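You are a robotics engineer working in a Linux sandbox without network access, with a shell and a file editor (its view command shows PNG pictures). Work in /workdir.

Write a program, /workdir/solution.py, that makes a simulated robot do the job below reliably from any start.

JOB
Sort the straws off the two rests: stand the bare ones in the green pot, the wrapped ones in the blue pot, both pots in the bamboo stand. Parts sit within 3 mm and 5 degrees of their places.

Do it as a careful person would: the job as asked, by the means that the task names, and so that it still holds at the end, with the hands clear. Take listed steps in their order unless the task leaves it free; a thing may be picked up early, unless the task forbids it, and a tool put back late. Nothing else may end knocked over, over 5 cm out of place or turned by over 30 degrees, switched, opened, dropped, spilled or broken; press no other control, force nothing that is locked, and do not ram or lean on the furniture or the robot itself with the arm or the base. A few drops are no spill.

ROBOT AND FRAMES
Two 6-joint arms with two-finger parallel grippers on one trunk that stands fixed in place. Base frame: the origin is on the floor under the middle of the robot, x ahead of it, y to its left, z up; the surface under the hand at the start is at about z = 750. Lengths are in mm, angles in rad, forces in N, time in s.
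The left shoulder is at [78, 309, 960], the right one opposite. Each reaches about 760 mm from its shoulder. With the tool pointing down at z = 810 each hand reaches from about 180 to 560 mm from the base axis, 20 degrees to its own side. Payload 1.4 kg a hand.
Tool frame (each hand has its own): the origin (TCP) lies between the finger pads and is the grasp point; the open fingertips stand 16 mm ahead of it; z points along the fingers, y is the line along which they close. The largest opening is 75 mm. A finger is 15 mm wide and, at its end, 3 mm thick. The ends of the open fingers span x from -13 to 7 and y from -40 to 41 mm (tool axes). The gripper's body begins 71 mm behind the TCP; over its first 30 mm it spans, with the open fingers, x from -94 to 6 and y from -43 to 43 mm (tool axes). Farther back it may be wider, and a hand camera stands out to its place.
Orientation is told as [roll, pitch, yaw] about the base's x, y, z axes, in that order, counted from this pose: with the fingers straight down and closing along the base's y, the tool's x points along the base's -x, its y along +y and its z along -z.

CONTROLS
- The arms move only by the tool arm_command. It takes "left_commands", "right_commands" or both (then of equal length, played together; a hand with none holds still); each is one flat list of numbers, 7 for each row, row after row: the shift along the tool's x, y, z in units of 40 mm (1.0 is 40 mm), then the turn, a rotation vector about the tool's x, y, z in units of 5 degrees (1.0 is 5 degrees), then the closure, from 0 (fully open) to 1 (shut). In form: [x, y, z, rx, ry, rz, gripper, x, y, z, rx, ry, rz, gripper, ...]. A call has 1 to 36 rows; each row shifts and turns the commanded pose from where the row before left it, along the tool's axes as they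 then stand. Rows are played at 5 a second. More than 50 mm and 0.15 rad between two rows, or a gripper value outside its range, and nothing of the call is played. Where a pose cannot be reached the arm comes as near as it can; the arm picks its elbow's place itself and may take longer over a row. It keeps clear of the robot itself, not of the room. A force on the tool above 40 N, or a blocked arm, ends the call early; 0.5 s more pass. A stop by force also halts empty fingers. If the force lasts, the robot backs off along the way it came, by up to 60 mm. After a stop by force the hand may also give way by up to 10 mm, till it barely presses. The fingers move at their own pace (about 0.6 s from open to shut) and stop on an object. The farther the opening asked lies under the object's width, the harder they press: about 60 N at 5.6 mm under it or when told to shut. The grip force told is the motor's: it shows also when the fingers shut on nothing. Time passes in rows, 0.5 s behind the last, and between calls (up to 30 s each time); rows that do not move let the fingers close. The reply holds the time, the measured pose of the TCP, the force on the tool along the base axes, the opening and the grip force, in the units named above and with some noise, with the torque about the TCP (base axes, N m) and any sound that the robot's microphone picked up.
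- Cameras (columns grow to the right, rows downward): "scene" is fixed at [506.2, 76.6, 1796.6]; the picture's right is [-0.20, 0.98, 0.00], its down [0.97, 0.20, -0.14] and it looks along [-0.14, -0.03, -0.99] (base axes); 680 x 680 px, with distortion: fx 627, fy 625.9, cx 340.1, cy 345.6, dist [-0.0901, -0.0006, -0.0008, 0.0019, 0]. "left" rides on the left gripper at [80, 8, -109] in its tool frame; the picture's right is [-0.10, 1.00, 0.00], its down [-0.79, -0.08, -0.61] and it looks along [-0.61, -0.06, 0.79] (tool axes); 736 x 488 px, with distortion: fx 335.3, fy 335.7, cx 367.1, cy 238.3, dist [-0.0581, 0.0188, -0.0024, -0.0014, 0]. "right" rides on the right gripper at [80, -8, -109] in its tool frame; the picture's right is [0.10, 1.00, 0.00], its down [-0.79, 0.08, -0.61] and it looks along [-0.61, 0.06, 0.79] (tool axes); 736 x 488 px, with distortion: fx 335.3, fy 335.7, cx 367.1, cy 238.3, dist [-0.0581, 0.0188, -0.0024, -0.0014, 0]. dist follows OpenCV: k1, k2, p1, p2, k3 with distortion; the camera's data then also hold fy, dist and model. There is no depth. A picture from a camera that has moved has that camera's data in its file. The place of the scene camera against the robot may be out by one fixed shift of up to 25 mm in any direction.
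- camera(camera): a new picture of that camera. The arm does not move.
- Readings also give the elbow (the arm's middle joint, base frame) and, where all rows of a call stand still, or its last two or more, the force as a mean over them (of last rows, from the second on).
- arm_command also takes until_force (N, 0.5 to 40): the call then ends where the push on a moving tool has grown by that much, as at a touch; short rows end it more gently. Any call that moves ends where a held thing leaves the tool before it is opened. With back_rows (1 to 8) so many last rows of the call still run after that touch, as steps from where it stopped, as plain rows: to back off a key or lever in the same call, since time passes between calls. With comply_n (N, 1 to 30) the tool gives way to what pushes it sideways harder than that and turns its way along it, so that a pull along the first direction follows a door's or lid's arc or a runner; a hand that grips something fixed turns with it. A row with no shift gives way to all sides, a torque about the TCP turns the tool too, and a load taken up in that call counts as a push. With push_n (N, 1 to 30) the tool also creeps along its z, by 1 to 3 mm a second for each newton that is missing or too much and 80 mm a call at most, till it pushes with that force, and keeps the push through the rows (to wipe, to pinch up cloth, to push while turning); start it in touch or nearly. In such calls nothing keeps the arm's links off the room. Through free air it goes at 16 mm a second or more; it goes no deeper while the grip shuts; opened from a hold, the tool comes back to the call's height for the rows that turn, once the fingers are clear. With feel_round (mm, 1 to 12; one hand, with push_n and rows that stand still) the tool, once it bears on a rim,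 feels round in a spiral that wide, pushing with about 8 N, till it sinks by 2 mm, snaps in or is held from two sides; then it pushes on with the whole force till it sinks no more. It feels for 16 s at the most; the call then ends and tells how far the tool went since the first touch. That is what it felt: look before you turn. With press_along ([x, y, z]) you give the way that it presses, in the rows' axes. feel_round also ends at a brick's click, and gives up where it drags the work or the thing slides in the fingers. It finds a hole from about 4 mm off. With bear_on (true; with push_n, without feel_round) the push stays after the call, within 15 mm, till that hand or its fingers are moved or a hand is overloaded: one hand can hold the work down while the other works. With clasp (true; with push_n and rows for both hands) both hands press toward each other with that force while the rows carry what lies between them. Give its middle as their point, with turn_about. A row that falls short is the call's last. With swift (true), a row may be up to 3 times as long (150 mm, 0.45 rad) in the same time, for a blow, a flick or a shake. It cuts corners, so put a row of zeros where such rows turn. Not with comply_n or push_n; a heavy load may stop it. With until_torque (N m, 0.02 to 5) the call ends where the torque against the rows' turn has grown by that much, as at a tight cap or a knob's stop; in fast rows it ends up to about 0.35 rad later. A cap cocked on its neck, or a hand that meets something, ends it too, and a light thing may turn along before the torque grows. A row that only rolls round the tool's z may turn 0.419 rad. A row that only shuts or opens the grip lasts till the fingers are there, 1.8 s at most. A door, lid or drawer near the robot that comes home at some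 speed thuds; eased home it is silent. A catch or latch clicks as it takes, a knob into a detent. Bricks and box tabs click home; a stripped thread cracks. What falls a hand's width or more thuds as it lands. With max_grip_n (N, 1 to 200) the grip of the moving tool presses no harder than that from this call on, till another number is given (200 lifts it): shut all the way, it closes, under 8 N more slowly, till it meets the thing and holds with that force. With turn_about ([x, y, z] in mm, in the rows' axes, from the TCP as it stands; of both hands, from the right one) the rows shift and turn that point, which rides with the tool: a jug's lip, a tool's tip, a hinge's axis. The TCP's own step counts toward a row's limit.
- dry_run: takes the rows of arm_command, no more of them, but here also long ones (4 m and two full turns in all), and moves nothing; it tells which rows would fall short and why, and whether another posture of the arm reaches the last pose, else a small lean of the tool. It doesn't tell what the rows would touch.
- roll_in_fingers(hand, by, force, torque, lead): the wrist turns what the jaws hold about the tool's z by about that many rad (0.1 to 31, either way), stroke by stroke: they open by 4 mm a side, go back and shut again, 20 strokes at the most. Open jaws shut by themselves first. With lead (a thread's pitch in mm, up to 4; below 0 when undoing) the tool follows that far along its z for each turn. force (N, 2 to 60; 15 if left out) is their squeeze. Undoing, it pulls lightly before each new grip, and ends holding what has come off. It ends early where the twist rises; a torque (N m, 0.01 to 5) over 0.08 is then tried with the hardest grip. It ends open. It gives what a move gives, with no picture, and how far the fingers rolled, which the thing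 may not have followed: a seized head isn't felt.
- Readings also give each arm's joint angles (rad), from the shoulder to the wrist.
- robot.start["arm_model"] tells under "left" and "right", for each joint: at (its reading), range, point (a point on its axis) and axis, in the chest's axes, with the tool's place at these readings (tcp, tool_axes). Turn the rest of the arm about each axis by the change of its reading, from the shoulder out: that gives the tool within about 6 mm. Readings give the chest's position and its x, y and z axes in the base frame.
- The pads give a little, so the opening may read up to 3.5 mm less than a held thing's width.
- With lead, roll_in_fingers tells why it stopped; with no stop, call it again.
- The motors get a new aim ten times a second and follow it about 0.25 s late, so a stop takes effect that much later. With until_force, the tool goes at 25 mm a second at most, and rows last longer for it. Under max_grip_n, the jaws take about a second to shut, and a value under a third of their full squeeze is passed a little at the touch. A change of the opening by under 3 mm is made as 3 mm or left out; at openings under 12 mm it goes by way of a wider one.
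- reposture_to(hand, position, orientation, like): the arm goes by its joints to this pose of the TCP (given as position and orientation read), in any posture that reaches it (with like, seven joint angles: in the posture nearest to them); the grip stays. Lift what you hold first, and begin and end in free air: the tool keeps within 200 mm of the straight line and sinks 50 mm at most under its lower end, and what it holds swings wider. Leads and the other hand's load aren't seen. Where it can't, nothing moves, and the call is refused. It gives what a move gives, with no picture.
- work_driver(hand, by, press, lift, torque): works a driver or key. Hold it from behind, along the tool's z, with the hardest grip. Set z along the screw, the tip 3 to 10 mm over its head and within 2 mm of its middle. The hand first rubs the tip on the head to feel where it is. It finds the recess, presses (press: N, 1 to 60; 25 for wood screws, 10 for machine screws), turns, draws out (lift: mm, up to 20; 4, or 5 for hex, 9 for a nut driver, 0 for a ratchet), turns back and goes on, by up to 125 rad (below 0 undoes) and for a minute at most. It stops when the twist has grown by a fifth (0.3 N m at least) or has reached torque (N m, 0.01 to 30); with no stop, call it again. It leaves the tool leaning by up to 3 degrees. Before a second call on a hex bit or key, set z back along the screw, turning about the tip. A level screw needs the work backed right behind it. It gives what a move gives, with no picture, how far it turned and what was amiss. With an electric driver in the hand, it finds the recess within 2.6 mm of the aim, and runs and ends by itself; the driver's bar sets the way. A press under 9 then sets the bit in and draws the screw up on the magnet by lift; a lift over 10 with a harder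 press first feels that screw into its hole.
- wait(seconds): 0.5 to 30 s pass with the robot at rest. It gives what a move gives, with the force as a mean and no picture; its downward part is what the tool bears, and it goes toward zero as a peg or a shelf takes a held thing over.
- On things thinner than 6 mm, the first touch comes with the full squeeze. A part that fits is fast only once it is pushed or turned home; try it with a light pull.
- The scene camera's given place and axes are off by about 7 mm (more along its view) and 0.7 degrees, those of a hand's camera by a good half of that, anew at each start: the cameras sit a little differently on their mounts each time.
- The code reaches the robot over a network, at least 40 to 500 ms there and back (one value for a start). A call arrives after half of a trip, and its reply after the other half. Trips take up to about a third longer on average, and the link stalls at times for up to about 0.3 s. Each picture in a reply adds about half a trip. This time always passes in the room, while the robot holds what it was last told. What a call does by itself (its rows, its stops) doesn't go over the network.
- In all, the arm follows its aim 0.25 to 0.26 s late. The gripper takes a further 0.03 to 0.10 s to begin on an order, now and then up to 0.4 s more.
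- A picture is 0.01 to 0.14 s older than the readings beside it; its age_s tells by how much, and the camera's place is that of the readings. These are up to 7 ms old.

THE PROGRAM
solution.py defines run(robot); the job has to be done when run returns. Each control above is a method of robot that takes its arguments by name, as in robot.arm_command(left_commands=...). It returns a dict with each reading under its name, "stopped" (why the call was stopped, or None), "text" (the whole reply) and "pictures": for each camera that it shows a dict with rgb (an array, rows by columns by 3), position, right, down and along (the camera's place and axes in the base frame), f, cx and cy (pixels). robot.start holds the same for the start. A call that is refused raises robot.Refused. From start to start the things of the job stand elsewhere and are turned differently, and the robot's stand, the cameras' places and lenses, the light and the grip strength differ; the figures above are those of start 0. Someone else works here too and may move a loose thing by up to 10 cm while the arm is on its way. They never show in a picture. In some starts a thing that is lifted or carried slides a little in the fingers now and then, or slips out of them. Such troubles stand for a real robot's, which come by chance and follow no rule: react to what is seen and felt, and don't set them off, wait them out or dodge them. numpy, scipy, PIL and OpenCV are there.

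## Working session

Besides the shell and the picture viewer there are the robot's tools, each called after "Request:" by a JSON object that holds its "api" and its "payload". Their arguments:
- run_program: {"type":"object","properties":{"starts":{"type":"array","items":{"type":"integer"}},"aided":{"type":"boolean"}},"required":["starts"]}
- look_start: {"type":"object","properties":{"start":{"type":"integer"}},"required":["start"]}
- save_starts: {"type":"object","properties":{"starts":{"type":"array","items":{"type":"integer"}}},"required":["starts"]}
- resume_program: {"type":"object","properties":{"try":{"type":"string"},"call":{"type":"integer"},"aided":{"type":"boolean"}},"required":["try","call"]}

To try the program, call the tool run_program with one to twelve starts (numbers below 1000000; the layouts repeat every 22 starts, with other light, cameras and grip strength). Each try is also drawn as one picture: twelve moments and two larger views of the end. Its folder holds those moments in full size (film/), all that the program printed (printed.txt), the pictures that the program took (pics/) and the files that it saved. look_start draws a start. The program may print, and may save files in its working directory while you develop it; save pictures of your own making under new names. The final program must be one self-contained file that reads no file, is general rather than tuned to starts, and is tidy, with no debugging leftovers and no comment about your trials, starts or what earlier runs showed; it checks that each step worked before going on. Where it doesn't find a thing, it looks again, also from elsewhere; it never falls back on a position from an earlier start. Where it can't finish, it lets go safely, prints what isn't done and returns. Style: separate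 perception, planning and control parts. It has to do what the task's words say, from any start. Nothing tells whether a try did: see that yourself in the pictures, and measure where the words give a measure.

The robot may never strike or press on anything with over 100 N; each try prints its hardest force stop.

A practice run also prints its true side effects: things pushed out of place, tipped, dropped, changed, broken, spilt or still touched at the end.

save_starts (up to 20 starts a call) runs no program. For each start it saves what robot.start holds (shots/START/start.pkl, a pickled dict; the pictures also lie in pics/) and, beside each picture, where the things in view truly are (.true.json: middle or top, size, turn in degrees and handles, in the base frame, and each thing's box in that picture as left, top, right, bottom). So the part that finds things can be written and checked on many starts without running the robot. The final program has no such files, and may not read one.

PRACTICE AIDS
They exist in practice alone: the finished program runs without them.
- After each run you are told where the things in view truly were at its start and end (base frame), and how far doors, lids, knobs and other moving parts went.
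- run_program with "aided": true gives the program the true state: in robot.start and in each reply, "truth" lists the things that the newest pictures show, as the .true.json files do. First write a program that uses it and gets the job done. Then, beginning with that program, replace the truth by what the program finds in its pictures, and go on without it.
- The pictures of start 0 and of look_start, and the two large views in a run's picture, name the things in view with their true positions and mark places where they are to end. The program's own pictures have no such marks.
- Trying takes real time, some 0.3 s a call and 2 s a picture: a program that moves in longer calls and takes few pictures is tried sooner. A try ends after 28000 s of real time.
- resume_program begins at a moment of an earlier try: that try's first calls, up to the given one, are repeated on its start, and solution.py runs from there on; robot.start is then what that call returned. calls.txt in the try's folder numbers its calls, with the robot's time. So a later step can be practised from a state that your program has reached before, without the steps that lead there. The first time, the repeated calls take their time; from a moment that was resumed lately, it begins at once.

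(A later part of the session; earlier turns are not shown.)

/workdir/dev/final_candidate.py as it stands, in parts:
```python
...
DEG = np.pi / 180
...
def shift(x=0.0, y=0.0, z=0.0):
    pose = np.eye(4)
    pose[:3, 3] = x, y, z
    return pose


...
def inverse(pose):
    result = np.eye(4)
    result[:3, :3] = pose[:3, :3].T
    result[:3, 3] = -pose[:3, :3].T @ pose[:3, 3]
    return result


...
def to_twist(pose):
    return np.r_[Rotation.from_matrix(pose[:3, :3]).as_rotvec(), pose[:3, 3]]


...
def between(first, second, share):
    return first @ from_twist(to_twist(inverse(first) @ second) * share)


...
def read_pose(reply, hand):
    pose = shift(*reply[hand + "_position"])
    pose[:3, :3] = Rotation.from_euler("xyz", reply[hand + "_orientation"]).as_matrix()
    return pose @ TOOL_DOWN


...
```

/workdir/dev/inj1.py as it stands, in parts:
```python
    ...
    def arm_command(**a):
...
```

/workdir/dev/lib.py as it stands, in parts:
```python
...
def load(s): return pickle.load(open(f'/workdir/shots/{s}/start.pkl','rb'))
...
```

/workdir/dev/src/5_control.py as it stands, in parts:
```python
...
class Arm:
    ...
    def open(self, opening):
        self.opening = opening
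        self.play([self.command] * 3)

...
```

```bash
cd /workdir; cat dev/src/4_planning.py | sed -n 1,60p; grep -n "POT_\|def pot_\|def plan_" dev/src/4_planning.py; ls dev; cat dev/harness.py
```

```text
# ============================================================================
# Planning: clearance, routes, viewpoints, grasps and releases
# ============================================================================

STRAW_OPENING = 27.0
PLAIN_LEAN = 12 * DEG  # the pitch of the fingers in an easy grasp of a lying straw
# Ways to lead a straw into a pot: its tilt away from the hand (degrees), and how far short of the middle it passes the rim.
SLANTS = ((6, -5), (0, 0), (12, -10), (0, 9), (-4, 18))
EASY_DROP = 70  # how far a straw may fall in its pot before a gentler way is sought
EASY_STRETCH, FULL_STRETCH = 750, 775  # how far from an arm's base a pot can be filled with ease, and grasped at all
POT_GRIP_HEIGHT = 86.0
# How far short of a pot's axis the grasp point stays: in a full grip, and in fingertip grips that draw a far pot nearer.
FULL_GRIP, TIP_GRIPS = (9,), (13, 18, 22)
POT_STANDOFF = 58.0  # how far behind its grasp the open hand comes down beside a pot
POT_PADDING = 3.0  # further room left round a pot, which tips over easily
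SHOVE = 100.0  # how far someone else may move a pot
ROBOT_BODY = (Convex(box((-100, 180), (-420, 420), (780, 900))),
              Convex(box((10, 115), (245, 355), (880, 1020))), Convex(box((10, 115), (-355, -245), (880, 1020))))
NO_LOAD = np.zeros((0, 3))
StrawMove = collections.namedtuple("StrawMove", "straw hand grasp goal drop berth")
PotMove = collections.namedtuple("PotMove", "cost pot place hand hold goal")


def cloud(solid, spacing):
    """Points spread over a convex solid."""
    first, second = np.triu_indices(len(solid.corners), 1)
    shares = np.linspace(0, 1, 25)[:, None, None]
    points = (solid.corners[first] * shares + solid.corners[second] * (1 - shares)).reshape(-1, 3)
    points = np.vstack([solid.corners, points[solid.distance(points) > -1]])
    kept = np.unique((points / spacing).round(), axis=0, return_index=True)[1]
    return np.vstack([solid.corners, points[kept]])


@functools.lru_cache(maxsize=None)
def hand_cloud(opening):
    return np.vstack([cloud(part, 6) for part in Hand.fingers(opening)]
                     + [cloud(part, 16) for part in (Hand.BODY, Hand.MOTORS, Hand.LENS, Hand.STALK)])


@functools.lru_cache(maxsize=None)
def link_cloud(solid):
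    return cloud(solid, 45 if solid is Hand.FOREARM else 24)


def load_cloud(thing, held):
    """Points of a straw or a pot that has that pose in the tool."""
    if isinstance(thing, Straw):
        return apply(held, np.linspace(-thing.half - 4, thing.half + 4, 20)[:, None] * UP)
    return apply(held, rings(*[(Pot.radius(z), z) for z in np.linspace(0, Pot.HEIGHT, 8)]))


def arm_points(hand, joints):
    """A few points along the forearm and the hand, to keep the two arms apart."""
    _, elbow, wrist, tool = arm_frames(hand.side, joints, hand.state)
    return np.vstack([np.linspace(elbow[:3, 3], wrist[:3, 3], 3), apply(tool, [[-44, 0, -150], [-30, 0, -60], [0, 0, 0]])])


def outward(hand, point):
    """The level direction from the arm's base to a point."""
    return unit((point - arm_base(hand.side)) * [1, 1, 0])
11:POT_GRIP_HEIGHT = 86.0
14:POT_STANDOFF = 58.0  # how far behind its grasp the open hand comes down beside a pot
15:POT_PADDING = 3.0  # further room left round a pot, which tips over easily
99:        self.solids = [self._entry(thing.pose, part, POT_PADDING * isinstance(thing, Pot))
297:def plan_insertion(world, hand, straw, held, pot, spare):
329:def plan_direct(world, straw, pot, hands, spare):
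388:def plan_straw(world, straw, pot, hands, spare):
425:def pot_grip(pitch, short):
431:    return inverse(tool_pose([-short, 0, POT_GRIP_HEIGHT + 2 * max(pitch / DEG - 78, 0)], 0, pitch))
439:def pot_hold(held, place, heading, tip=0.0):
445:def pot_approach(hold):
447:    return [raised(backed_off(hold, POT_STANDOFF + 20), 90), raised(backed_off(hold, POT_STANDOFF), 40),
448:            backed_off(hold, POT_STANDOFF)]
451:def pot_exit(hold):
453:    return [backed_off(hold, 18), raised(backed_off(hold, POT_STANDOFF), 40)]
456:def pot_setting(room, held, place, heading):
462:def pot_holds(world, hand, pot, held, place, margin):
469:        poses = [hold, raised(hold, Stand.HEIGHT + 12), backed_off(hold, POT_STANDOFF / 2)] + pot_approach(hold)
477:def plan_carry(world, hand, pot, held, start, place, margin):
479:    room = Room(world, hand, 2 * Pot.radius(POT_GRIP_HEIGHT), load_cloud(pot, held), ignore=[pot])
487:def pot_picks(world, pot, short):
497:def pot_moves(world, pot, places, grips=FULL_GRIP):
541:def plan_staging(world, pots):
546:def plan_making_way(world, pots, plan, later=()):
556:def plan_seating(world, places):
audit.py
ba.py
base.py
build.py
chk.py
e.py
e1.py
e10.py
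e11.py
e12.py
e13.py
e14.py
e2.py
e3.py
e4.py
e40.py
e41.py
e42.py
e43.py
e44.py
e45.py
e46.py
e47.py
e48.py
e49.py
e5.py
e50.py
e51.py
e52.py
e53.py
e54.py
e6.py
e7.py
e8.py
e9.py
ed.py
em.py
em2.py
ff.py
final_candidate.py
fz.py
geo.py
h_inj.py
h_jam.py
h_res.py
h_tip.py
harness.py
inj1.py
kin0.py
lib.py
lv.py
mc.py
mc1.py
mkset.py
mont.py
notch.pkl
o1.txt
o2.txt
peek.py
r_bare.npy
r_wrapped.npy
res1.pkl
res2.pkl
s.sh
scenes.pkl
src
src_v1
src_v2
src_v3
src_v4
src_v5
src_v6
src_v7
src_v8
sum.sh
t1.py
t10.py
t10b.py
t11.py
t12.py
t13.py
t14.py
t15.py
t16.py
t17.py
t18.py
t19.py
t2.py
t20.py
t21.py
t22.py
t23.py
t24.py
t25.py
t26.py
t27.py
t28.py
t29.py
t3.py
t30.py
t31.py
t32.py
t33.py
t34.py
t35.py
t36.py
t37.py
t38.py
t39.py
t4.py
t40.py
t41.py
t42.py
t43.py
t44.py
t45.py
t46.py
t5.py
t6.py
t60.py
t7.py
t8.py
t9.py
trk.py
v.py
x1.py
z.py
import pickle,sys,traceback,time,copy
np.set_printoptions(precision=1,suppress=True,linewidth=170)
LOG=open('dev.txt','w')
def log(*a): print(*a,file=LOG,flush=True)
LIMIT=900
class Tap:
    def __init__(s,robot):
        s.r=robot;s.start=robot.start;s.Refused=robot.Refused;s.log=[];s.truth=None;s.job=None;s.rec('start',{},robot.start)
    def rec(s,name,args,r):
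        d={k:v for k,v in r.items() if k!='pictures'};d['pictures']={}
        for c,p in r.get('pictures',{}).items():
            p=dict(p);p['png']=cv2.imencode('.png',p.pop('rgb'))[1];d['pictures'][c]=p
        d['call']=name;d['args']=args;s.log.append(d)
        if s.job and r.get('pictures'): d['world']=dump(s.job.world)
        if 'truth' in r and r['pictures']: s.truth=r['truth']+(s.log[-2].get('truth',[]) if len(s.log)>1 and s.log[-2]['pictures'] else [])
        extra=[l for l in r['text'].split('\n') if not l.startswith(('left_','right_','clock','chest','truth','left joints','right joints','hardest press','stops so far')) and l.strip()]
        if name=='arm_command' and (extra or r['stopped']): log('   #',len(s.log)-1,r['stopped'],extra)
    def __getattr__(s,name):
        def f(**a):
            if len(s.log)>LIMIT: raise RuntimeError('call limit')
            r=getattr(s.r,name)(**a);s.rec(name,a,r);return r
        return f
def dump(w):
    B=list(w.bodies)
    return dict(cov=w.covariance.copy(),bodies=[(type(b).__name__,{k:(B.index(v) if k=='parent' and v in B else [x.wrapped for x in v] if k=='straws' else copy.copy(v)) for k,v in vars(b).items() if k!='parts'}) for b in B])
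def wrap(cls,name,before=None,after=None):
    f=getattr(cls,name)
    def g(s,*a,**k):
        if before: before(s,*a,**k)
        r=f(s,*a,**k)
        if after: after(s,r,*a,**k)
        return r
    setattr(cls,name,g)
_run=run
def run(robot):
    tap=Tap(robot);N=lambda:len(tap.log)-1
    def near(b,T=None):
        T=T or tap.truth
        if not T: return ''
        c=apply(b.pose,[0,0,74.2]) if isinstance(b,Pot) else b.place
        k='paper pot' if isinstance(b,Pot) else 'sleeved' if b.wrapped else 'bare'
        t=min([x for x in T if k in x['name']],key=lambda x:np.linalg.norm(x['centre']-c),default=None)
        return '' if t is None else 'true-est %s tilt %d/%.1f'%(t['centre']-c,min(t['tilt'],180-t['tilt']),np.arccos(min(1,abs(b.axis[2])))/DEG)
    def looked(s,sh,needed):
        held=[t for t in s.world.things() if isinstance(t.parent,Hand)]
        show=[t for t in sh if t in needed or t in held or sh[t]<FOUND]
        log(' ',N(),*tap.log[-1]['pictures'],' '.join('%s%s=%.2f'%('*'*(t in held),t.name.replace(' ','_'),sh[t]) for t in show),*[('lean %.1f '%(footward(t.state)[1]/DEG) if isinstance(t,Straw) and t in held else '')+near(t) for t in held+[t for t in needed if isinstance(t,(Pot,Straw))]])
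    wrap(Job,'__init__',after=lambda s,r,*a:setattr(tap,'job',s))
    wrap(Crew,'verify',before=looked)
    wrap(World,'probe',after=lambda s,r,v,b:log('   probe',N(),v.camera.name,*['%s=%.2f'%(t.name[0],x) for t,x in r.items()]))
    wrap(Job,'sort',before=lambda s,m,p:log('SORT',N(),m.hand.name,m.straw.name,'drop',m.drop,'relay'*bool(m.berth),'t=%.0f'%time.process_time()))
    wrap(Arm,'shut',after=lambda s,r,*a:log('  shut',N(),s.hand.opening,tap.log[-1][s.name+'_finger_force']))
    wrap(Job,'move_pot',before=lambda s,m:log('POT',N(),m.pot.name,m.hand.name,m.place),after=lambda s,r,m:log('  placed',apply(m.pot.pose,[0,0,74.2])-[0,0,74.2]-min([m.place] if m.place[2]<754 else s.world.all(Stand)[0].holes(),key=lambda h:np.linalg.norm(h-m.place))))
    wrap(Crew,'take_stock',before=lambda s:log('STOCK',N()),after=lambda s,r:log('  stock',len(s.world.all(Straw)),s.lost))
    wrap(Crew,'confirm',after=lambda s,r,st:log('  stray',N(),st.name,st.place,r,near(st)))
    wrap(Crew,'find',after=lambda s,r,t,v:log('  found',t.name,t.place))
    wrap(Job,'free_hands',before=lambda s:log('RECOVER',N()))
    _T=Trouble.__init__
    Trouble.__init__=lambda s,m:(_T(s,m),log('TROUBLE',N(),m))[0]
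    sc=Baseline.strays
    def sc2(*a):
        for x,t in sc(*a): log('  cand',a[3],'%.1f'%x,t.place[:2].round());yield x,t
    Baseline.strays=sc2
    if 'inject' in globals(): inject(tap)
    try: _run(tap)
    except Exception: log(traceback.format_exc());print(traceback.format_exc()[-600:])
    finally:
        log('cpu %.0f calls %d'%(time.process_time(),N()));pickle.dump(tap.log,open('log.pkl','wb'))
```

```bash
cd /workdir; ls runs/037_start3002 runs/046_start3002; cat runs/046_start3002/printed.txt | head -60; sed -n 40,60p runs/037_start3002/calls.txt | cut -c1-260; cat dev/t60.py
```

```text
runs/037_start3002:
calls.txt
film
film.png
pics
printed.txt
solution.py

runs/046_start3002:
calls.txt
film
film.png
printed.txt
solution.py
4 65 65.3/1.8['stopped in row 5 (left hand): the held thing left the tool; '] 64.9/1.7['stopped in row 1 (left hand): the held thing left the tool; '] 64.9/2.1 75.1/0.0
4 65 65.6/1.5['stopped in row 5 (left hand): the held thing left the tool; '] 65.3/1.6 65.3/1.9 75.1/0.2
4 64.3 62.9/6.3['stopped in row 5 (left hand): the held thing left the tool; '] 64.3/0.4 64.6/2.1 75.1/0.1
4 64.3 64.6/1.2['stopped in row 5 (left hand): the held thing left the tool; '] 64.6/1.8 64.6/1.4 74.5/0.0
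4 63.7 63.6/0.2['stopped in row 5 (left hand): the held thing left the tool; '] 64.3/1.6 64.3/1.9 75.1/0.1
4 63.7 62.2/3.1['stopped in row 5 (left hand): the held thing left the tool; '] 62.2/3.4 62.2/2.3 75.1/0.2
4 63 63.6/2.2 63.6/2.5 63.6/2.7 75.1/0.0
4 63 63.9/2.5 63.9/2.0 63.9/2.7 74.8/0.1
8 65 64.6/1.8['stopped in row 5 (left hand): the held thing left the tool; '] 64.6/1.6 64.6/1.5 74.5/0.1
8 65 64.6/1.9['stopped in row 5 (left hand): the held thing left the tool; '] 64.6/2.1 64.6/2.6 75.1/0.1
8 64.3 63.6/2.7['stopped in row 5 (left hand): the held thing left the tool; '] 63.6/1.8 63.6/2.5 74.5/0.0
8 64.3 64.6/1.6 64.6/1.9 64.6/2.2 74.5/0.1
8 63.7 57.8/4.9['stopped in row 5 (left hand): the held thing left the tool; '] 63.9/1.9 63.9/1.9 74.8/0.1
8 63.7 63.6/2.2['stopped in row 5 (left hand): the held thing left the tool; '] 63.6/2.2 63.6/2.0 75.1/0.1
8 63 61.5/6.0['stopped in row 5 (left hand): the held thing left the tool; '] 63.2/2.2 63.2/1.7 75.1/0.1
8 63 62.6/2.2['stopped in row 5 (left hand): the held thing left the tool; '] 62.6/2.3 62.6/2.1 74.8/0.1
200 65 64.9/0.8['stopped in row 5 (left hand): the held thing left the tool; '] 64.9/2.1 64.9/1.3 75.1/0.2
200 65 65.3/1.5 65.3/1.4 65.3/1.6 75.1/0.0
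200 64.3 64.3/1.7['stopped in row 5 (left hand): the held thing left the tool; '] 64.3/1.9 64.3/1.4 75.1/0.0
200 64.3 64.3/1.3['stopped in row 5 (left hand): the held thing left the tool; '] 64.3/1.4 64.3/1.6 75.1/0.1
200 63.7 62.2/3.5['stopped in row 2 (left hand): the held thing left the tool; '] 62.2/2.6 62.2/2.8 75.1/0.0
200 63.7 63.9/0.0['stopped in row 2 (left hand): the held thing left the tool; '] 63.6/1.7 63.6/1.2 74.8/0.0
200 63 63.2/2.6 63.2/2.6 63.2/2.5 75.1/0.0
200 63 63.6/2.9 63.6/3.1 63.6/2.4 75.1/0.1
40 81.6 s camera
41 83.0 s arm_command
42 84.9 s arm_command
43 86.2 s arm_command
44 87.4 s arm_command
45 89.2 s arm_command
46 91.8 s arm_command
47 94.1 s arm_command
48 96.8 s arm_command
49 96.8 s camera
50 96.9 s camera
51 98.9 s arm_command
52 100.0 s arm_command
53 101.2 s arm_command
54 102.4 s arm_command
55 103.6 s arm_command
56 103.7 s camera
57 103.8 s camera
58 105.7 s arm_command
59 106.9 s arm_command
60 108.1 s arm_command
import pickle,glob,numpy as np,sys
allf=[]
for d in sorted(glob.glob('/workdir/runs/0*')):
    n=int(d.split('/')[-1][:3])
    if n not in (35,): continue
    try: L=pickle.load(open(d+'/log.pkl','rb'))
    except Exception as e: continue
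    for h in ('left','right'):
        prev=None;seq=[]
        for i,r in enumerate(L):
            w,f=r.get(h+'_grip_width'),r.get(h+'_finger_force')
            if w is None: continue
            c=r['args'].get(h+'_commands')
            if c: cmd=75*(1-c[-1])
            elif i==0: cmd=75
            if cmd<6: seq.append((i,w,f,r['clock']))
            else:
                if len(seq)>2:
                    a=np.array(seq[1:])
                    if a[:,2].min()<0.6*np.median(a[:,2]) or np.ptp(a[:,1])>1.5: print(d[14:],h,' '.join('%d:%.1f/%.1f'%s[:3] for s in seq))
                    if a[0,1]>50: allf+=list(a[:,2])
                seq=[]
    del L
print(np.percentile(allf,[0,0.1,1,10,50,90,100]),len(allf))
```

```bash
cd /workdir; for r in 038 039 040 041 042 043 044 045; do echo == $r; head -c 2500 runs/${r}_start3002/printed.txt; done; grep -n "max_grip" runs/037_start3002/calls.txt | cut -c1-60 | head -30
```

```text
== 038
['clock: 119.4', 'left_position: [629.6, 51.9, 928.2]', 'left_orientation: [0.04, -1.051, -0.608]', 'left_force: [0.2, -0.5, 2.1]', 'left_grip_width: 74.5', 'left_finger_force: 0.0'] None
== 039
['clock: 965.0', 'left_position: [694.3, 7.3, 828.2]', 'left_orientation: [0.066, -1.182, -0.639]', 'left_force: [-2.7, 1.0, 1.0]', 'left_grip_width: 74.5', 'left_finger_force: 0.0'] None
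== 040
['clock: 975.3', 'left_position: [495.8, -10.9, 870.8]', 'left_orientation: [0.044, -1.184, -0.807]', 'left_force: [2.4, -1.2, 0.8]', 'left_grip_width: 60.9', 'left_finger_force: 3.3'] None
== 041
['clock: 986.1', 'left_position: [494.4, -12.5, 836.7]', 'left_orientation: [0.04, -1.164, -0.807]', 'left_force: [0.5, -0.5, 2.2]', 'left_grip_width: 60.9', 'left_finger_force: 3.3'] None
== 042
['clock: 995.0', 'left_position: [444.5, 43.6, 926.5]', 'left_orientation: [0.038, -1.175, -0.798]', 'left_force: [1.6, -1.8, -0.7]', 'left_grip_width: 74.8', 'left_finger_force: 0.0'] None
== 043
75.1
75 {'max_grip_n': 200} 90.0 75.1 0.1 []
71.5 {} 90.8 71.1 0.8 []
71.5 {} 92.0 71.1 0.7 []
68 {} 93.5 67.3 1.2 ['stopped in row 1 (left hand): the held thing left the tool; the commanded pose is now the measured one']
68 {} 94.7 67.3 2.1 []
64.5 {} 95.7 63.9 2.7 ['stopped in row 1 (left hand): the held thing left the tool; the commanded pose is now the measured one']
64.5 {} 96.9 63.9 3.2 []
61 {} 98.0 60.9 4.9 ['stopped in row 1 (left hand): the held thing left the tool; the commanded pose is now the measured one']
61 {} 99.1 60.9 5.4 []
[{'name': 'blue paper pot', 'centre': [726.0, 36.0, 824.0], 'size': [82.0, 82.0, 148.0], 'yaw': -158.0, 'tilt': 0, 'foot_top_z': [750.0, 898.0]}]
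75 {} 100.7 74.8 0.1 []
== 044
75 {'max_grip_n': 200} 90.0 75.1 0.1 []
71.5 {} 90.8 71.1 0.8 []
71.5 {} 92.0 71.1 0.7 []
68 {} 93.5 67.3 1.2 ['stopped in row 1 (left hand): the held thing left the tool; ']
68 {} 94.7 67.3 2.1 []
64.5 {} 95.7 63.9 2.7 ['stopped in row 1 (left hand): the held thing left the tool; ']
64.5 {} 96.9 63.9 3.2 []
61 {} 98.0 60.9 4.9 ['stopped in row 1 (left hand): the held thing left the tool; ']
61 {} 99.1 60.9 5.4 []
57.5 {} 100.3 57.5 3.5 ['heard: crack', 'stopped in row 1 (left hand): the held thing left the tool; ']
57.5 {} 102.0 57.5 0.4 []
54 {} 103.1 53.7 4.8 ['stopped in row 1 (left hand): the held thing left the tool; ']
54 {} 104.3 53.7 5.0 []
75 {} 105.7 74.5 0.0 []
== 045
75 {'max_grip_n': 200} 90.0 75.1 0.1 []
61 {} 91.0 61.9 4.4 []
61 {} 92.2 61.9 4.3 []
75 {} 93.5 74.8 0.1 []
```

```bash
cd /workdir; cat runs/046_start3002/solution.py | tail -30; cat dev/build.py; grep -l "held thing left" runs/*/dev.txt 2>/dev/null | wc -l; grep -h "held thing left" runs/02[0-9]*/dev.txt runs/03*/dev.txt 2>/dev/null | grep -v TROUBLE | cut -c1-150 | head -20
```

```text
def run(robot):
    def go(o,n=3,**k):
        r=robot.arm_command(left_commands=[0,0,0,0,0,0,1-o/75]*n,**k)
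        return '%.1f/%.1f%s'%(r['left_grip_width'],r['left_finger_force'],[l[:60] for l in r['text'].split('\n') if not l.startswith(('left','right','chest','clock','truth'))] or '')
    for cap in (4,8,200):
        for o in (65,64.3,63.7,63):
          for rep in range(2):
            print(cap,o,go(o,5,max_grip_n=cap),go(o),go(o,10),go(75))
import glob,sys
s=''.join(open(f).read() for f in sorted(glob.glob('/workdir/dev/src/*.py')))
s=s.rstrip('\n')+'\n'
for x in sys.argv[1:]: s+='\n\n'+open('/workdir/dev/'+x).read()
open('/workdir/solution.py','w').write(s)
1
```

```bash
cd /workdir; cat > dev/t61.py <<'EOF'
import pickle,glob,numpy as np,sys
for d in sorted(glob.glob('/workdir/runs/0*')):
    n=int(d.split('/')[-1][:3])
    if n not in map(int,sys.argv[1:]): continue
    try: L=pickle.load(open(d+'/log.pkl','rb'))
    except Exception as e: continue
    for h in ('left','right'):
        seq=[];cmd=75
        for i,r in enumerate(L):
            w,f=r.get(h+'_grip_width'),r.get(h+'_finger_force')
            if w is None: continue
            c=r['args'].get(h+'_commands')
            if c: cmd=75*(1-c[-1])
            if cmd<70 and w>45 and not 20<cmd<30: seq.append((i,w,f,bool(r['stopped']),r[h+'_orientation'][1]))
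            else:
                if len(seq)>2:
                    a=np.array(seq)
                    print(d[14:],h[0],seq[0][0],'pitch %.0f'%np.degrees(-a[0,4]),'first %.1f/%.1f'%tuple(a[0,1:3]),'w %.1f..%.1f'%(a[:,1].min(),a[:,1].max()),'f %.1f %.1f %.1f'%(a[:,2].min(),np.median(a[:,2]),a[:,2].max()),'stops',[int(x[0]) for x in a if x[3]])
                seq=[]
    del L
EOF
python dev/t61.py 27
```

```text
027_start217 l 356 pitch 70 first 64.8/2.2 w 64.8..64.8 f 2.2 2.6 3.3 stops []
027_start217 r 315 pitch 73 first 65.1/3.3 w 65.1..65.1 f 2.6 2.7 3.3 stops []
027_start218 l 364 pitch 67 first 65.0/3.8 w 64.6..65.0 f 2.5 2.9 3.8 stops []
027_start218 r 45 pitch 62 first 64.3/3.5 w 64.0..64.3 f 2.9 3.2 3.6 stops []
027_start218 r 327 pitch 65 first 65.0/2.5 w 65.0..65.0 f 2.5 2.8 3.3 stops []
027_start219 l 349 pitch 67 first 64.0/3.9 w 63.8..64.0 f 2.9 3.3 3.9 stops []
027_start219 r 309 pitch 70 first 64.5/3.1 w 64.2..64.5 f 2.7 2.9 3.5 stops []
027_start220 l 346 pitch 68 first 62.8/4.2 w 62.4..62.8 f 3.6 4.1 4.5 stops []
027_start220 r 306 pitch 66 first 63.6/4.0 w 63.6..63.6 f 3.2 3.7 4.0 stops []
027_start221 l 379 pitch 66 first 62.7/4.6 w 62.4..62.7 f 3.4 3.7 4.6 stops []
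027_start221 r 336 pitch 72 first 64.7/3.4 w 64.7..64.7 f 2.7 3.0 3.5 stops []
027_start222 l 334 pitch 75 first 65.2/2.3 w 65.2..65.2 f 2.2 2.8 3.0 stops []
027_start222 r 296 pitch 67 first 64.8/3.8 w 64.8..64.8 f 2.4 2.8 3.8 stops []
027_start223 l 338 pitch 67 first 65.1/3.4 w 65.1..65.1 f 2.5 3.0 3.4 stops []
027_start223 r 299 pitch 67 first 65.1/2.5 w 65.1..65.1 f 2.4 2.7 3.2 stops []
027_start224 l 327 pitch 69 first 62.0/5.2 w 62.0..62.0 f 3.9 4.3 5.2 stops []
027_start224 r 287 pitch 69 first 65.2/2.9 w 65.0..65.2 f 2.4 3.0 3.2 stops []
027_start225 l 364 pitch 70 first 64.0/4.8 w 63.6..64.0 f 2.5 3.2 4.8 stops []
027_start225 r 314 pitch 68 first 63.2/5.2 w 62.8..63.2 f 3.3 3.6 5.2 stops []
027_start226 l 462 pitch 67 first 65.2/3.5 w 65.1..65.2 f 2.5 2.9 3.7 stops []
027_start226 r 46 pitch 65 first 61.7/4.8 w 61.7..61.7 f 4.1 4.6 5.5 stops []
027_start226 r 81 pitch 65 first 63.0/3.8 w 63.0..63.0 f 3.5 3.9 4.3 stops []
027_start226 r 418 pitch 65 first 65.4/4.1 w 65.1..65.4 f 1.7 3.1 4.1 stops []
027_start227 l 404 pitch 68 first 65.0/2.5 w 65.0..65.0 f 2.2 2.8 3.3 stops []
027_start227 r 362 pitch 70 first 65.0/2.3 w 65.0..65.0 f 2.0 2.6 2.8 stops []
027_start228 l 361 pitch 64 first 65.0/3.6 w 64.6..65.0 f 2.4 3.2 3.6 stops []
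027_start228 r 316 pitch 74 first 64.0/4.0 w 64.0..64.0 f 3.2 3.5 4.0 stops []
```

```bash
cd /workdir; cat > solution.py <<'EOF'
def run(robot):
    def go(o,n=3,**k):
        r=robot.arm_command(left_commands=[0,0,0,0,0,0,1-o/75]*n,**k)
        ex=[l[:28] for l in r['text'].split('\n') if not l.startswith(('left','right','chest','clock','truth'))]
        return '%.1f/%.1f%s'%(r['left_grip_width'],r['left_finger_force'],ex or '')
    for rep in range(40):
        s=' '.join([go(0,5,max_grip_n=4),go(0,15),go(0,36),go(0,36),go(75)])
        print(rep,s)
        if 'crack' in s: break
EOF
```

```text
(no output)
```

Request:
{"api": "resume_program", "payload": {"try": "037_start3002", "call": 45}}

```text
start 3002: the program ran to its end; ended at 112 s after 5 calls; force stops 0; side effects: sort pot blue broken; picture: runs/047_start3002/film.png
truly, at the start (base frame, mm): green paper pot middle [630.0, -97.0, 824.0], turned -33.0 degrees; bare straw middle [541.0, 179.0, 771.0], turned -90.0 degrees; bare straw middle [535.0, 272.0, 771.0], turned -90.0 degrees; bare straw middle [557.0, -276.0, 771.0], turned -94.0 degrees; bare straw middle [551.0, -369.0, 771.0], turned -94.0 degrees; bare straw middle [531.0, 117.0, 771.0], turned -90.0 degrees; bare straw middle [565.0, -308.0, 771.0], turned -94.0 degrees; bare straw middle [527.0, 210.0, 771.0], turned -90.0 degrees; blue paper pot middle [726.0, 36.0, 824.0], turned -158.0 degrees; sleeved straw middle [541.0, 241.0, 772.0], turned -90.0 degrees; sleeved straw middle [564.0, -401.0, 772.0], turned -94.0 degrees; sleeved straw middle [534.0, 148.0, 772.0], turned -90.0 degrees; sleeved straw middle [574.0, -246.0, 772.0], turned -94.0 degrees; sleeved straw middle [564.0, -339.0, 772.0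], turned -94.0 degrees; straw rest middle [535.0, 195.0, 761.0], turned -90.0 degrees
truly, at the end (base frame, mm): green paper pot middle [630.0, -97.0, 824.0], turned -33.0 degrees; bare straw middle [541.0, 179.0, 771.0], turned -90.0 degrees; bare straw middle [535.0, 272.0, 771.0], turned -90.0 degrees; bare straw middle [557.0, -276.0, 771.0], turned -94.0 degrees; bare straw middle [531.0, 117.0, 771.0], turned -90.0 degrees; bare straw middle [565.0, -308.0, 771.0], turned -94.0 degrees; bare straw middle [527.0, 210.0, 771.0], turned -90.0 degrees; blue paper pot middle [724.0, 37.0, 824.0], turned -158.0 degrees; sleeved straw middle [541.0, 241.0, 772.0], turned -90.0 degrees; sleeved straw middle [534.0, 148.0, 772.0], turned -90.0 degrees; sleeved straw middle [574.0, -246.0, 772.0], turned -94.0 degrees; sleeved straw middle [564.0, -339.0, 772.0], turned -94.0 degrees; bamboo stand middle [495.0, -80.0, 765.0], turned -90.0 degrees; straw rest middle [562.0, -323.0, 761.0], turned -94.0 degrees; straw rest middle [535.0, 195.0, 761.0], turned -90.0 degrees
0 61.9/13.9 55.8/6.4['heard: crack'] 55.8/6.8 55.8/6.7 74.8/0.0
```

```bash
cd /workdir/dev; cat > g1.py <<'EOF'
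HAND='left'
def run(robot):
    R=read_pose(robot.start,HAND)[:3,:3]
    def go(o,n=3,d=(0,0,0),**k):
        v=R.T@np.array(d,float)/n/40
        r=robot.arm_command(**{HAND+'_commands':[*map(float,v),0,0,0,1-o/75]*n},**k)
        ex=[l[:18] for l in r['text'].split('\n') if not l.startswith(('left','right','chest','clock','truth'))]
        return '%.1f/%.1f%s'%(r[HAND+'_grip_width'],r[HAND+'_finger_force'],ex or '')
    for rep in range(24):
        o=(63,62.5,63.5)[rep//8]
        s=' '.join([go(o,5,max_grip_n=200),go(o,3),go(o,6,(0,0,40)),go(o,6,(-40,30,0)),go(o,36),go(o,6,(40,-30,0)),go(o,6,(0,0,-40)),go(75)])
        print(o,s)
        if 'crack' in s: break
EOF
python build.py g1.py
```

```text
(no output)
```

Request:
{"api": "resume_program", "payload": {"try": "037_start3002", "call": 45}}

```text
start 3002: the program ran to its end; ended at 338 s after 104 calls; force stops 0; side effects: sort pot blue broken; sort pot blue is still touched; picture: runs/048_start3002/film.png
truly, at the start (base frame, mm): green paper pot middle [630.0, -97.0, 824.0], turned -33.0 degrees; bare straw middle [541.0, 179.0, 771.0], turned -90.0 degrees; bare straw middle [535.0, 272.0, 771.0], turned -90.0 degrees; bare straw middle [557.0, -276.0, 771.0], turned -94.0 degrees; bare straw middle [551.0, -369.0, 771.0], turned -94.0 degrees; bare straw middle [531.0, 117.0, 771.0], turned -90.0 degrees; bare straw middle [565.0, -308.0, 771.0], turned -94.0 degrees; bare straw middle [527.0, 210.0, 771.0], turned -90.0 degrees; blue paper pot middle [726.0, 36.0, 824.0], turned -158.0 degrees; sleeved straw middle [541.0, 241.0, 772.0], turned -90.0 degrees; sleeved straw middle [564.0, -401.0, 772.0], turned -94.0 degrees; sleeved straw middle [534.0, 148.0,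 772.0], turned -90.0 degrees; sleeved straw middle [574.0, -246.0, 772.0], turned -94.0 degrees; sleeved straw middle [564.0, -339.0, 772.0], turned -94.0 degrees; straw rest middle [535.0, 195.0, 761.0], turned -90.0 degrees
truly, at the end (base frame, mm): green paper pot middle [630.0, -97.0, 824.0], turned -33.0 degrees; bare straw middle [541.0, 179.0, 771.0], turned -90.0 degrees; bare straw middle [535.0, 272.0, 771.0], turned -90.0 degrees; bare straw middle [557.0, -276.0, 771.0], turned -94.0 degrees; bare straw middle [531.0, 117.0, 771.0], turned -90.0 degrees; bare straw middle [565.0, -308.0, 771.0], turned -94.0 degrees; bare straw middle [527.0, 210.0, 771.0], turned -90.0 degrees; blue paper pot middle [715.0, 46.0, 825.0], turned -161.0 degrees; sleeved straw middle [541.0, 241.0, 772.0], turned -90.0 degrees; sleeved straw middle [534.0, 148.0, 772.0], turned -90.0 degrees; sleeved straw middle [574.0, -246.0, 772.0], turned -94.0 degrees; sleeved straw middle [564.0, -339.0, 772.0], turned -94.0 degrees; bamboo stand middle [495.0, -80.0, 765.0], turned -90.0 degrees; straw rest middle [562.0, -323.0, 761.0], turned -94.0 degrees; straw rest middle [535.0, 195.0, 761.0], turned -90.0 degrees
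63 63.6/2.8 63.6/3.0 63.6/3.2 63.6/2.9 63.6/3.2 63.6/2.9 63.6/2.7 74.5/0.0
63 63.2/3.5 63.2/3.9 63.2/3.3 63.2/3.3 63.2/3.1 63.2/4.0 63.2/3.9 75.1/0.0
63 63.6/3.4 63.6/3.5 63.6/3.6 63.6/3.4 63.6/2.7 63.6/3.8 63.6/3.5 74.8/0.1
63 63.2/3.3 63.2/3.4 63.2/4.2 63.2/3.5 63.2/3.5 63.2/3.3 63.2/3.7 75.1/0.0
63 63.6/3.9 63.6/3.5 63.6/3.6 63.6/3.2 63.6/3.8 63.6/4.5 63.6/3.2 74.8/0.0
63 63.2/4.0 63.2/4.1 63.2/4.1 63.2/3.8 63.2/4.0 63.2/3.9 63.2/3.6 75.1/0.1
63 63.6/3.6 63.6/3.4 63.6/3.8 63.6/4.3 63.6/4.1 63.6/3.9 63.6/4.0 74.8/0.1
63 63.6/3.5 63.6/3.5 63.6/3.7 63.6/3.7 63.6/4.5 63.6/4.6 63.6/4.1 74.5/0.0
62.5 63.2/4.0 63.2/3.9 63.2/4.4 63.2/4.0 63.2/4.4 63.2/4.1 63.2/4.2 75.1/0.0
62.5 62.9/4.2 62.9/4.2 62.9/4.2 62.9/4.9 62.9/4.7 62.9/4.5 62.9/4.6 74.8/0.0
62.5 62.6/2.5['stopped in row 4 ('] 62.6/2.8['stopped in row 2 ('] 62.6/3.1 62.6/2.5 62.6/2.8 62.6/2.7 62.6/2.7 74.5/0.0
62.5 61.5/2.8['stopped in row 4 ('] 61.5/3.6 61.5/3.3 61.5/2.9 61.5/3.1 61.5/3.2 61.5/3.0 74.5/0.1
62.5 62.2/0.8['heard: crack', 'stopped in row 5 ('] 62.9/2.5 62.9/2.1 62.9/2.6 62.9/2.0 62.9/2.0 62.9/2.2 74.8/0.0
```

```bash
cd /workdir/dev; cat > g1.py <<'EOF'
HAND='left'
def run(robot):
    np.set_printoptions(precision=1,suppress=True)
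    S=dict(cmd=read_pose(robot.start,HAND)); P0=S['cmd'].copy()
    def go(o,n=3,d=(0,0,0),**k):
        goal=shift(*d)@P0; rows=[]; start=S['cmd']
        for i in range(n):
            p=between(start,goal,(i+1)/n if np.linalg.norm(goal[:3,3]-start[:3,3])>10 else 1); t=to_twist(inverse(S['cmd'])@p); rows+=[*(t[3:]/40),*(t[:3]/(5*DEG)),1-o/75]; S['cmd']=p
        r=robot.arm_command(**{HAND+'_commands':[float(x) for x in rows]},**k)
        ex=[l[:16].replace('stopped in row ','S') for l in r['text'].split('\n') if not l.startswith(('left','right','chest','clock','truth'))]
        if r['stopped']: S['cmd']=read_pose(r,HAND)
        S['r']=r
        return '%.1f/%.1f%s'%(r[HAND+'_grip_width'],r[HAND+'_finger_force'],''.join(ex))
    for rep in range(24):
        s=' '.join([go(71,2,max_grip_n=200),go(67.7,2),go(64.4,2),go(64.4,3),'|']); p=read_pose(S['r'],HAND)[:3,3]-P0[:3,3]
        o=64.4
        s+=' '.join([go(o,6,(0,0,40)),go(o,6,(-40,30,40)),go(o,20,(-40,30,40)),go(o,6,(0,0,40)),go(o,6,(0,0,0)),go(75)])
        T=[t['centre'] for t in robot.camera(camera='scene')['truth'] if 'blue' in t['name']]
        print(s,p,T)
        if 'crack' in s: break
EOF
python build.py g1.py
```

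```text
(no output)
```

Request:
{"api": "resume_program", "payload": {"try": "037_start3002", "call": 45, "aided": true}}

```text
start 3002: the program ran to its end; ended at 528 s after 264 calls; force stops 0; side effects: sort pot blue is still touched; picture: runs/049_start3002/film.png
truly, at the start (base frame, mm): green paper pot middle [630.0, -97.0, 824.0], turned -33.0 degrees; bare straw middle [541.0, 179.0, 771.0], turned -90.0 degrees; bare straw middle [535.0, 272.0, 771.0], turned -90.0 degrees; bare straw middle [557.0, -276.0, 771.0], turned -94.0 degrees; bare straw middle [551.0, -369.0, 771.0], turned -94.0 degrees; bare straw middle [531.0, 117.0, 771.0], turned -90.0 degrees; bare straw middle [565.0, -308.0, 771.0], turned -94.0 degrees; bare straw middle [527.0, 210.0, 771.0], turned -90.0 degrees; blue paper pot middle [726.0, 36.0, 824.0], turned -158.0 degrees; sleeved straw middle [541.0, 241.0, 772.0], turned -90.0 degrees; sleeved straw middle [564.0, -401.0, 772.0], turned -94.0 degrees; sleeved straw middle [534.0, 148.0, 772.0], turned -90.0 degrees; sleeved straw middle [574.0, -246.0, 772.0], turned -94.0 degrees; sleeved straw middle [564.0, -339.0, 772.0], turned -94.0 degrees; straw rest middle [535.0, 195.0, 761.0], turned -90.0 degrees
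truly, at the end (base frame, mm): green paper pot middle [630.0, -97.0, 824.0], turned -33.0 degrees; bare straw middle [541.0, 179.0, 771.0], turned -90.0 degrees; bare straw middle [535.0, 272.0, 771.0], turned -90.0 degrees; bare straw middle [557.0, -276.0, 771.0], turned -94.0 degrees; bare straw middle [531.0, 117.0, 771.0], turned -90.0 degrees; bare straw middle [565.0, -308.0, 771.0], turned -94.0 degrees; bare straw middle [527.0, 210.0, 771.0], turned -90.0 degrees; blue paper pot middle [706.0, 48.0, 827.0], turned -174.0 degrees; sleeved straw middle [541.0, 241.0, 772.0], turned -90.0 degrees; sleeved straw middle [534.0, 148.0, 772.0], turned -90.0 degrees; sleeved straw middle [574.0, -246.0, 772.0], turned -94.0 degrees; sleeved straw middle [564.0, -339.0, 772.0], turned -94.0 degrees; bamboo stand middle [495.0, -80.0, 765.0], turned -90.0 degrees; straw rest middle [562.0, -323.0, 761.0], turned -94.0 degrees; straw rest middle [535.0, 195.0, 761.0], turned -90.0 degrees
|64.6/2.8 64.6/2.3 64.6/2.3 64.6/2.3 64.6/2.2 74.5/0.2 [1.9 0.  2.2] [[714.0, 42.0, 824.0]]
70.7/0.2S2 67.0/1.2S2 63.6/2.5S2 63.6/3.2 |63.6/2.9 63.6/3.5 63.6/2.8 63.6/2.8 63.6/2.4 74.5/0.0 [ 1.7 -0.8  1.7] [[713.0, 44.0, 824.0]]
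70.7/0.2S2 67.0/1.0S2 63.6/2.9S2 63.6/2.7 |63.6/2.9 63.6/2.7 63.6/2.8 63.6/3.2 63.6/3.2 74.5/0.1 [0.6 0.1 2.3] [[713.0, 45.0, 825.0]]
70.7/0.1S2 67.0/1.4S2 64.9/2.0S2 62.9/4.7 |64.6/2.3 64.6/2.7 64.6/2.3 64.6/2.1 64.6/2.8 74.5/0.1 [ 0.1  0.4 -0.6] [[712.0, 46.0, 825.0]]
70.7/0.6 67.0/0.8S2 63.6/2.9S2 63.6/2.6 |63.6/2.6 63.6/2.3 63.6/2.7 63.6/3.3 63.6/2.9 74.5/0.0 [1.5 0.2 1.8] [[710.0, 45.0, 826.0]]
70.7/1.0S2 67.0/1.3S2 63.6/2.5S2 63.6/3.2 |63.6/3.1 63.6/3.1 63.6/3.2 63.6/2.8 63.6/3.2 74.5/0.1 [ 1.5 -1.1  2.8] [[709.0, 47.0, 826.0]]
70.7/0.8 67.0/1.9S2 63.6/2.2S2 63.6/2.6 |63.6/2.4 63.6/2.8 63.6/2.4 63.6/3.0 63.6/2.9 74.5/0.2 [0.3 0.3 0.5] [[709.0, 47.0, 826.0]]
69.4/3.1 67.3/10.0 63.9/2.8 63.9/2.4 |63.9/2.5 63.9/2.5 63.9/2.4 63.9/3.4 63.9/2.4 75.1/0.0 [ 0.6 -0.1  1. ] [[708.0, 47.0, 827.0]]
71.1/1.0 68.3/1.2S2 65.3/2.3S2 64.9/2.0 |64.9/2.5 64.9/2.4 64.6/2.1 64.6/2.4 64.9/2.2 74.8/0.0 [ 1.2 -0.6  1.3] [[706.0, 47.0, 827.0]]
71.1/0.4 66.3/2.0S2 63.9/2.5S2 63.6/2.8 |63.6/2.6 63.6/2.9 63.6/2.6 63.6/2.5 63.9/3.0 74.8/0.0 [ 0.5 -0.1  1.4] [[707.0, 47.0, 827.0]]
71.1/1.5 66.6/2.4S2 64.3/4.0S2 63.9/2.9 |63.9/2.7 63.9/2.9 63.9/2.6 63.9/2.8 63.9/2.8 75.1/0.0 [1.3 0.1 1.5] [[707.0, 48.0, 827.0]]
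71.1/0.6 66.3/1.2S2 63.9/2.7S2 63.9/3.1 |63.9/2.4 63.9/2.5 63.9/2.1 63.9/2.7 63.9/2.8 74.8/0.5 [ 0.4 -0.4  1.5] [[708.0, 49.0, 827.0]]
71.1/0.8 66.3/1.8S2 63.6/2.9S2 63.9/2.6 |63.9/2.7 63.9/2.0 63.9/2.4 63.9/2.2 63.9/3.0 74.8/0.0 [0.8 0.2 2.1] [[708.0, 48.0, 827.0]]
70.7/0.7 66.0/1.1 63.6/2.6 63.6/1.7 |63.6/2.2 63.6/2.5 63.6/2.2 63.6/2.1 63.6/2.2 75.1/0.1 [0.3 0.3 0. ] [[708.0, 47.0, 827.0]]
71.1/0.9 67.7/1.8S2 63.2/2.5S2 63.2/3.0 |63.2/2.7 63.2/2.2 63.2/2.8 63.2/2.9 63.2/2.6 75.1/0.0 [ 0.8 -0.8  2.3] [[707.0, 47.0, 827.0]]
71.1/0.4 66.3/1.1S2 63.9/2.2S2 63.9/2.1 |63.9/1.9 63.9/2.5 63.9/2.6 63.9/2.5 63.9/2.8 74.8/0.2 [0.9 0.1 2.2] [[707.0, 46.0, 827.0]]
71.1/0.7 68.3/0.1S2 63.6/2.6S2 63.6/2.5 |63.6/2.5 63.6/3.4 63.6/2.5 63.6/2.3 63.6/2.9 74.5/0.0 [ 1.1 -1.1  2.5] [[707.0, 47.0, 827.0]]
69.0/1.1 68.0/2.4 64.9/2.4S2 64.3/0.2 |64.9/2.7 64.9/2.0 64.9/2.6 64.9/2.5 64.9/2.2 74.8/0.3 [ 0.9 -0.2  2.6] [[707.0, 47.0, 827.0]]
71.4/1.7 66.6/1.5S2 64.3/3.6S2 64.3/3.8 |64.3/3.2 64.3/2.8 64.3/2.9 63.9/2.3 63.9/2.9 75.1/0.0 [ 2.1 -0.6  2.9] [[706.0, 48.0, 827.0]]
```

```bash
cd /workdir; head -7 runs/049_start3002/printed.txt; ls runs/049_start3002/film | tail -3
```

```text
71.1/0.0S2 66.3/1.5S2 63.9/2.7S2 63.9/2.8 |63.9/3.1 63.9/2.7 63.9/2.9 63.9/2.4 63.9/3.0 75.1/0.0 [ 1.2 -0.4  1.2] [[724.0, 39.0, 824.0]]
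71.1/0.8S2 66.6/2.7S2 64.3/3.5S2 64.3/3.2 |64.3/3.8 64.3/3.4 64.3/3.4 64.3/3.6 64.3/3.1 75.1/0.0 [ 1.3 -0.7  1.4] [[720.0, 39.0, 824.0]]
71.1/0.9 66.6/1.9S2 64.3/3.2S2 64.3/4.1 |64.3/3.6 64.3/3.4 64.3/3.3 64.3/3.6 64.3/3.3 75.1/0.0 [ 0.4 -0.1  1.3] [[720.0, 40.0, 824.0]]
71.1/1.3 66.6/2.7S2 64.3/3.7S2 64.3/3.8 |64.3/3.4 64.3/4.2 64.3/4.1 64.3/3.9 64.3/3.9 75.1/0.1 [ 0.7 -0.4  1.5] [[718.0, 41.0, 824.0]]
71.1/1.3 66.6/2.8S2 64.3/3.4S2 64.3/3.2 |64.3/2.9 64.3/4.0 64.3/3.3 64.3/3.3 64.3/3.6 75.1/0.1 [ 0.4 -0.2  1.6] [[716.0, 42.0, 824.0]]
71.1/1.0S2 67.3/0.1S2 64.6/2.9S2 64.6/2.2 |64.6/2.8 64.6/2.3 64.6/2.3 64.6/2.3 64.6/2.2 74.5/0.2 [1.9 0.  2.2] [[714.0, 42.0, 824.0]]
70.7/0.2S2 67.0/1.2S2 63.6/2.5S2 63.6/3.2 |63.6/2.9 63.6/3.5 63.6/2.8 63.6/2.8 63.6/2.4 74.5/0.0 [ 1.7 -0.8  1.7] [[713.0, 44.0, 824.0]]
09_401s.png
10_473s.png
11_528s.png
```

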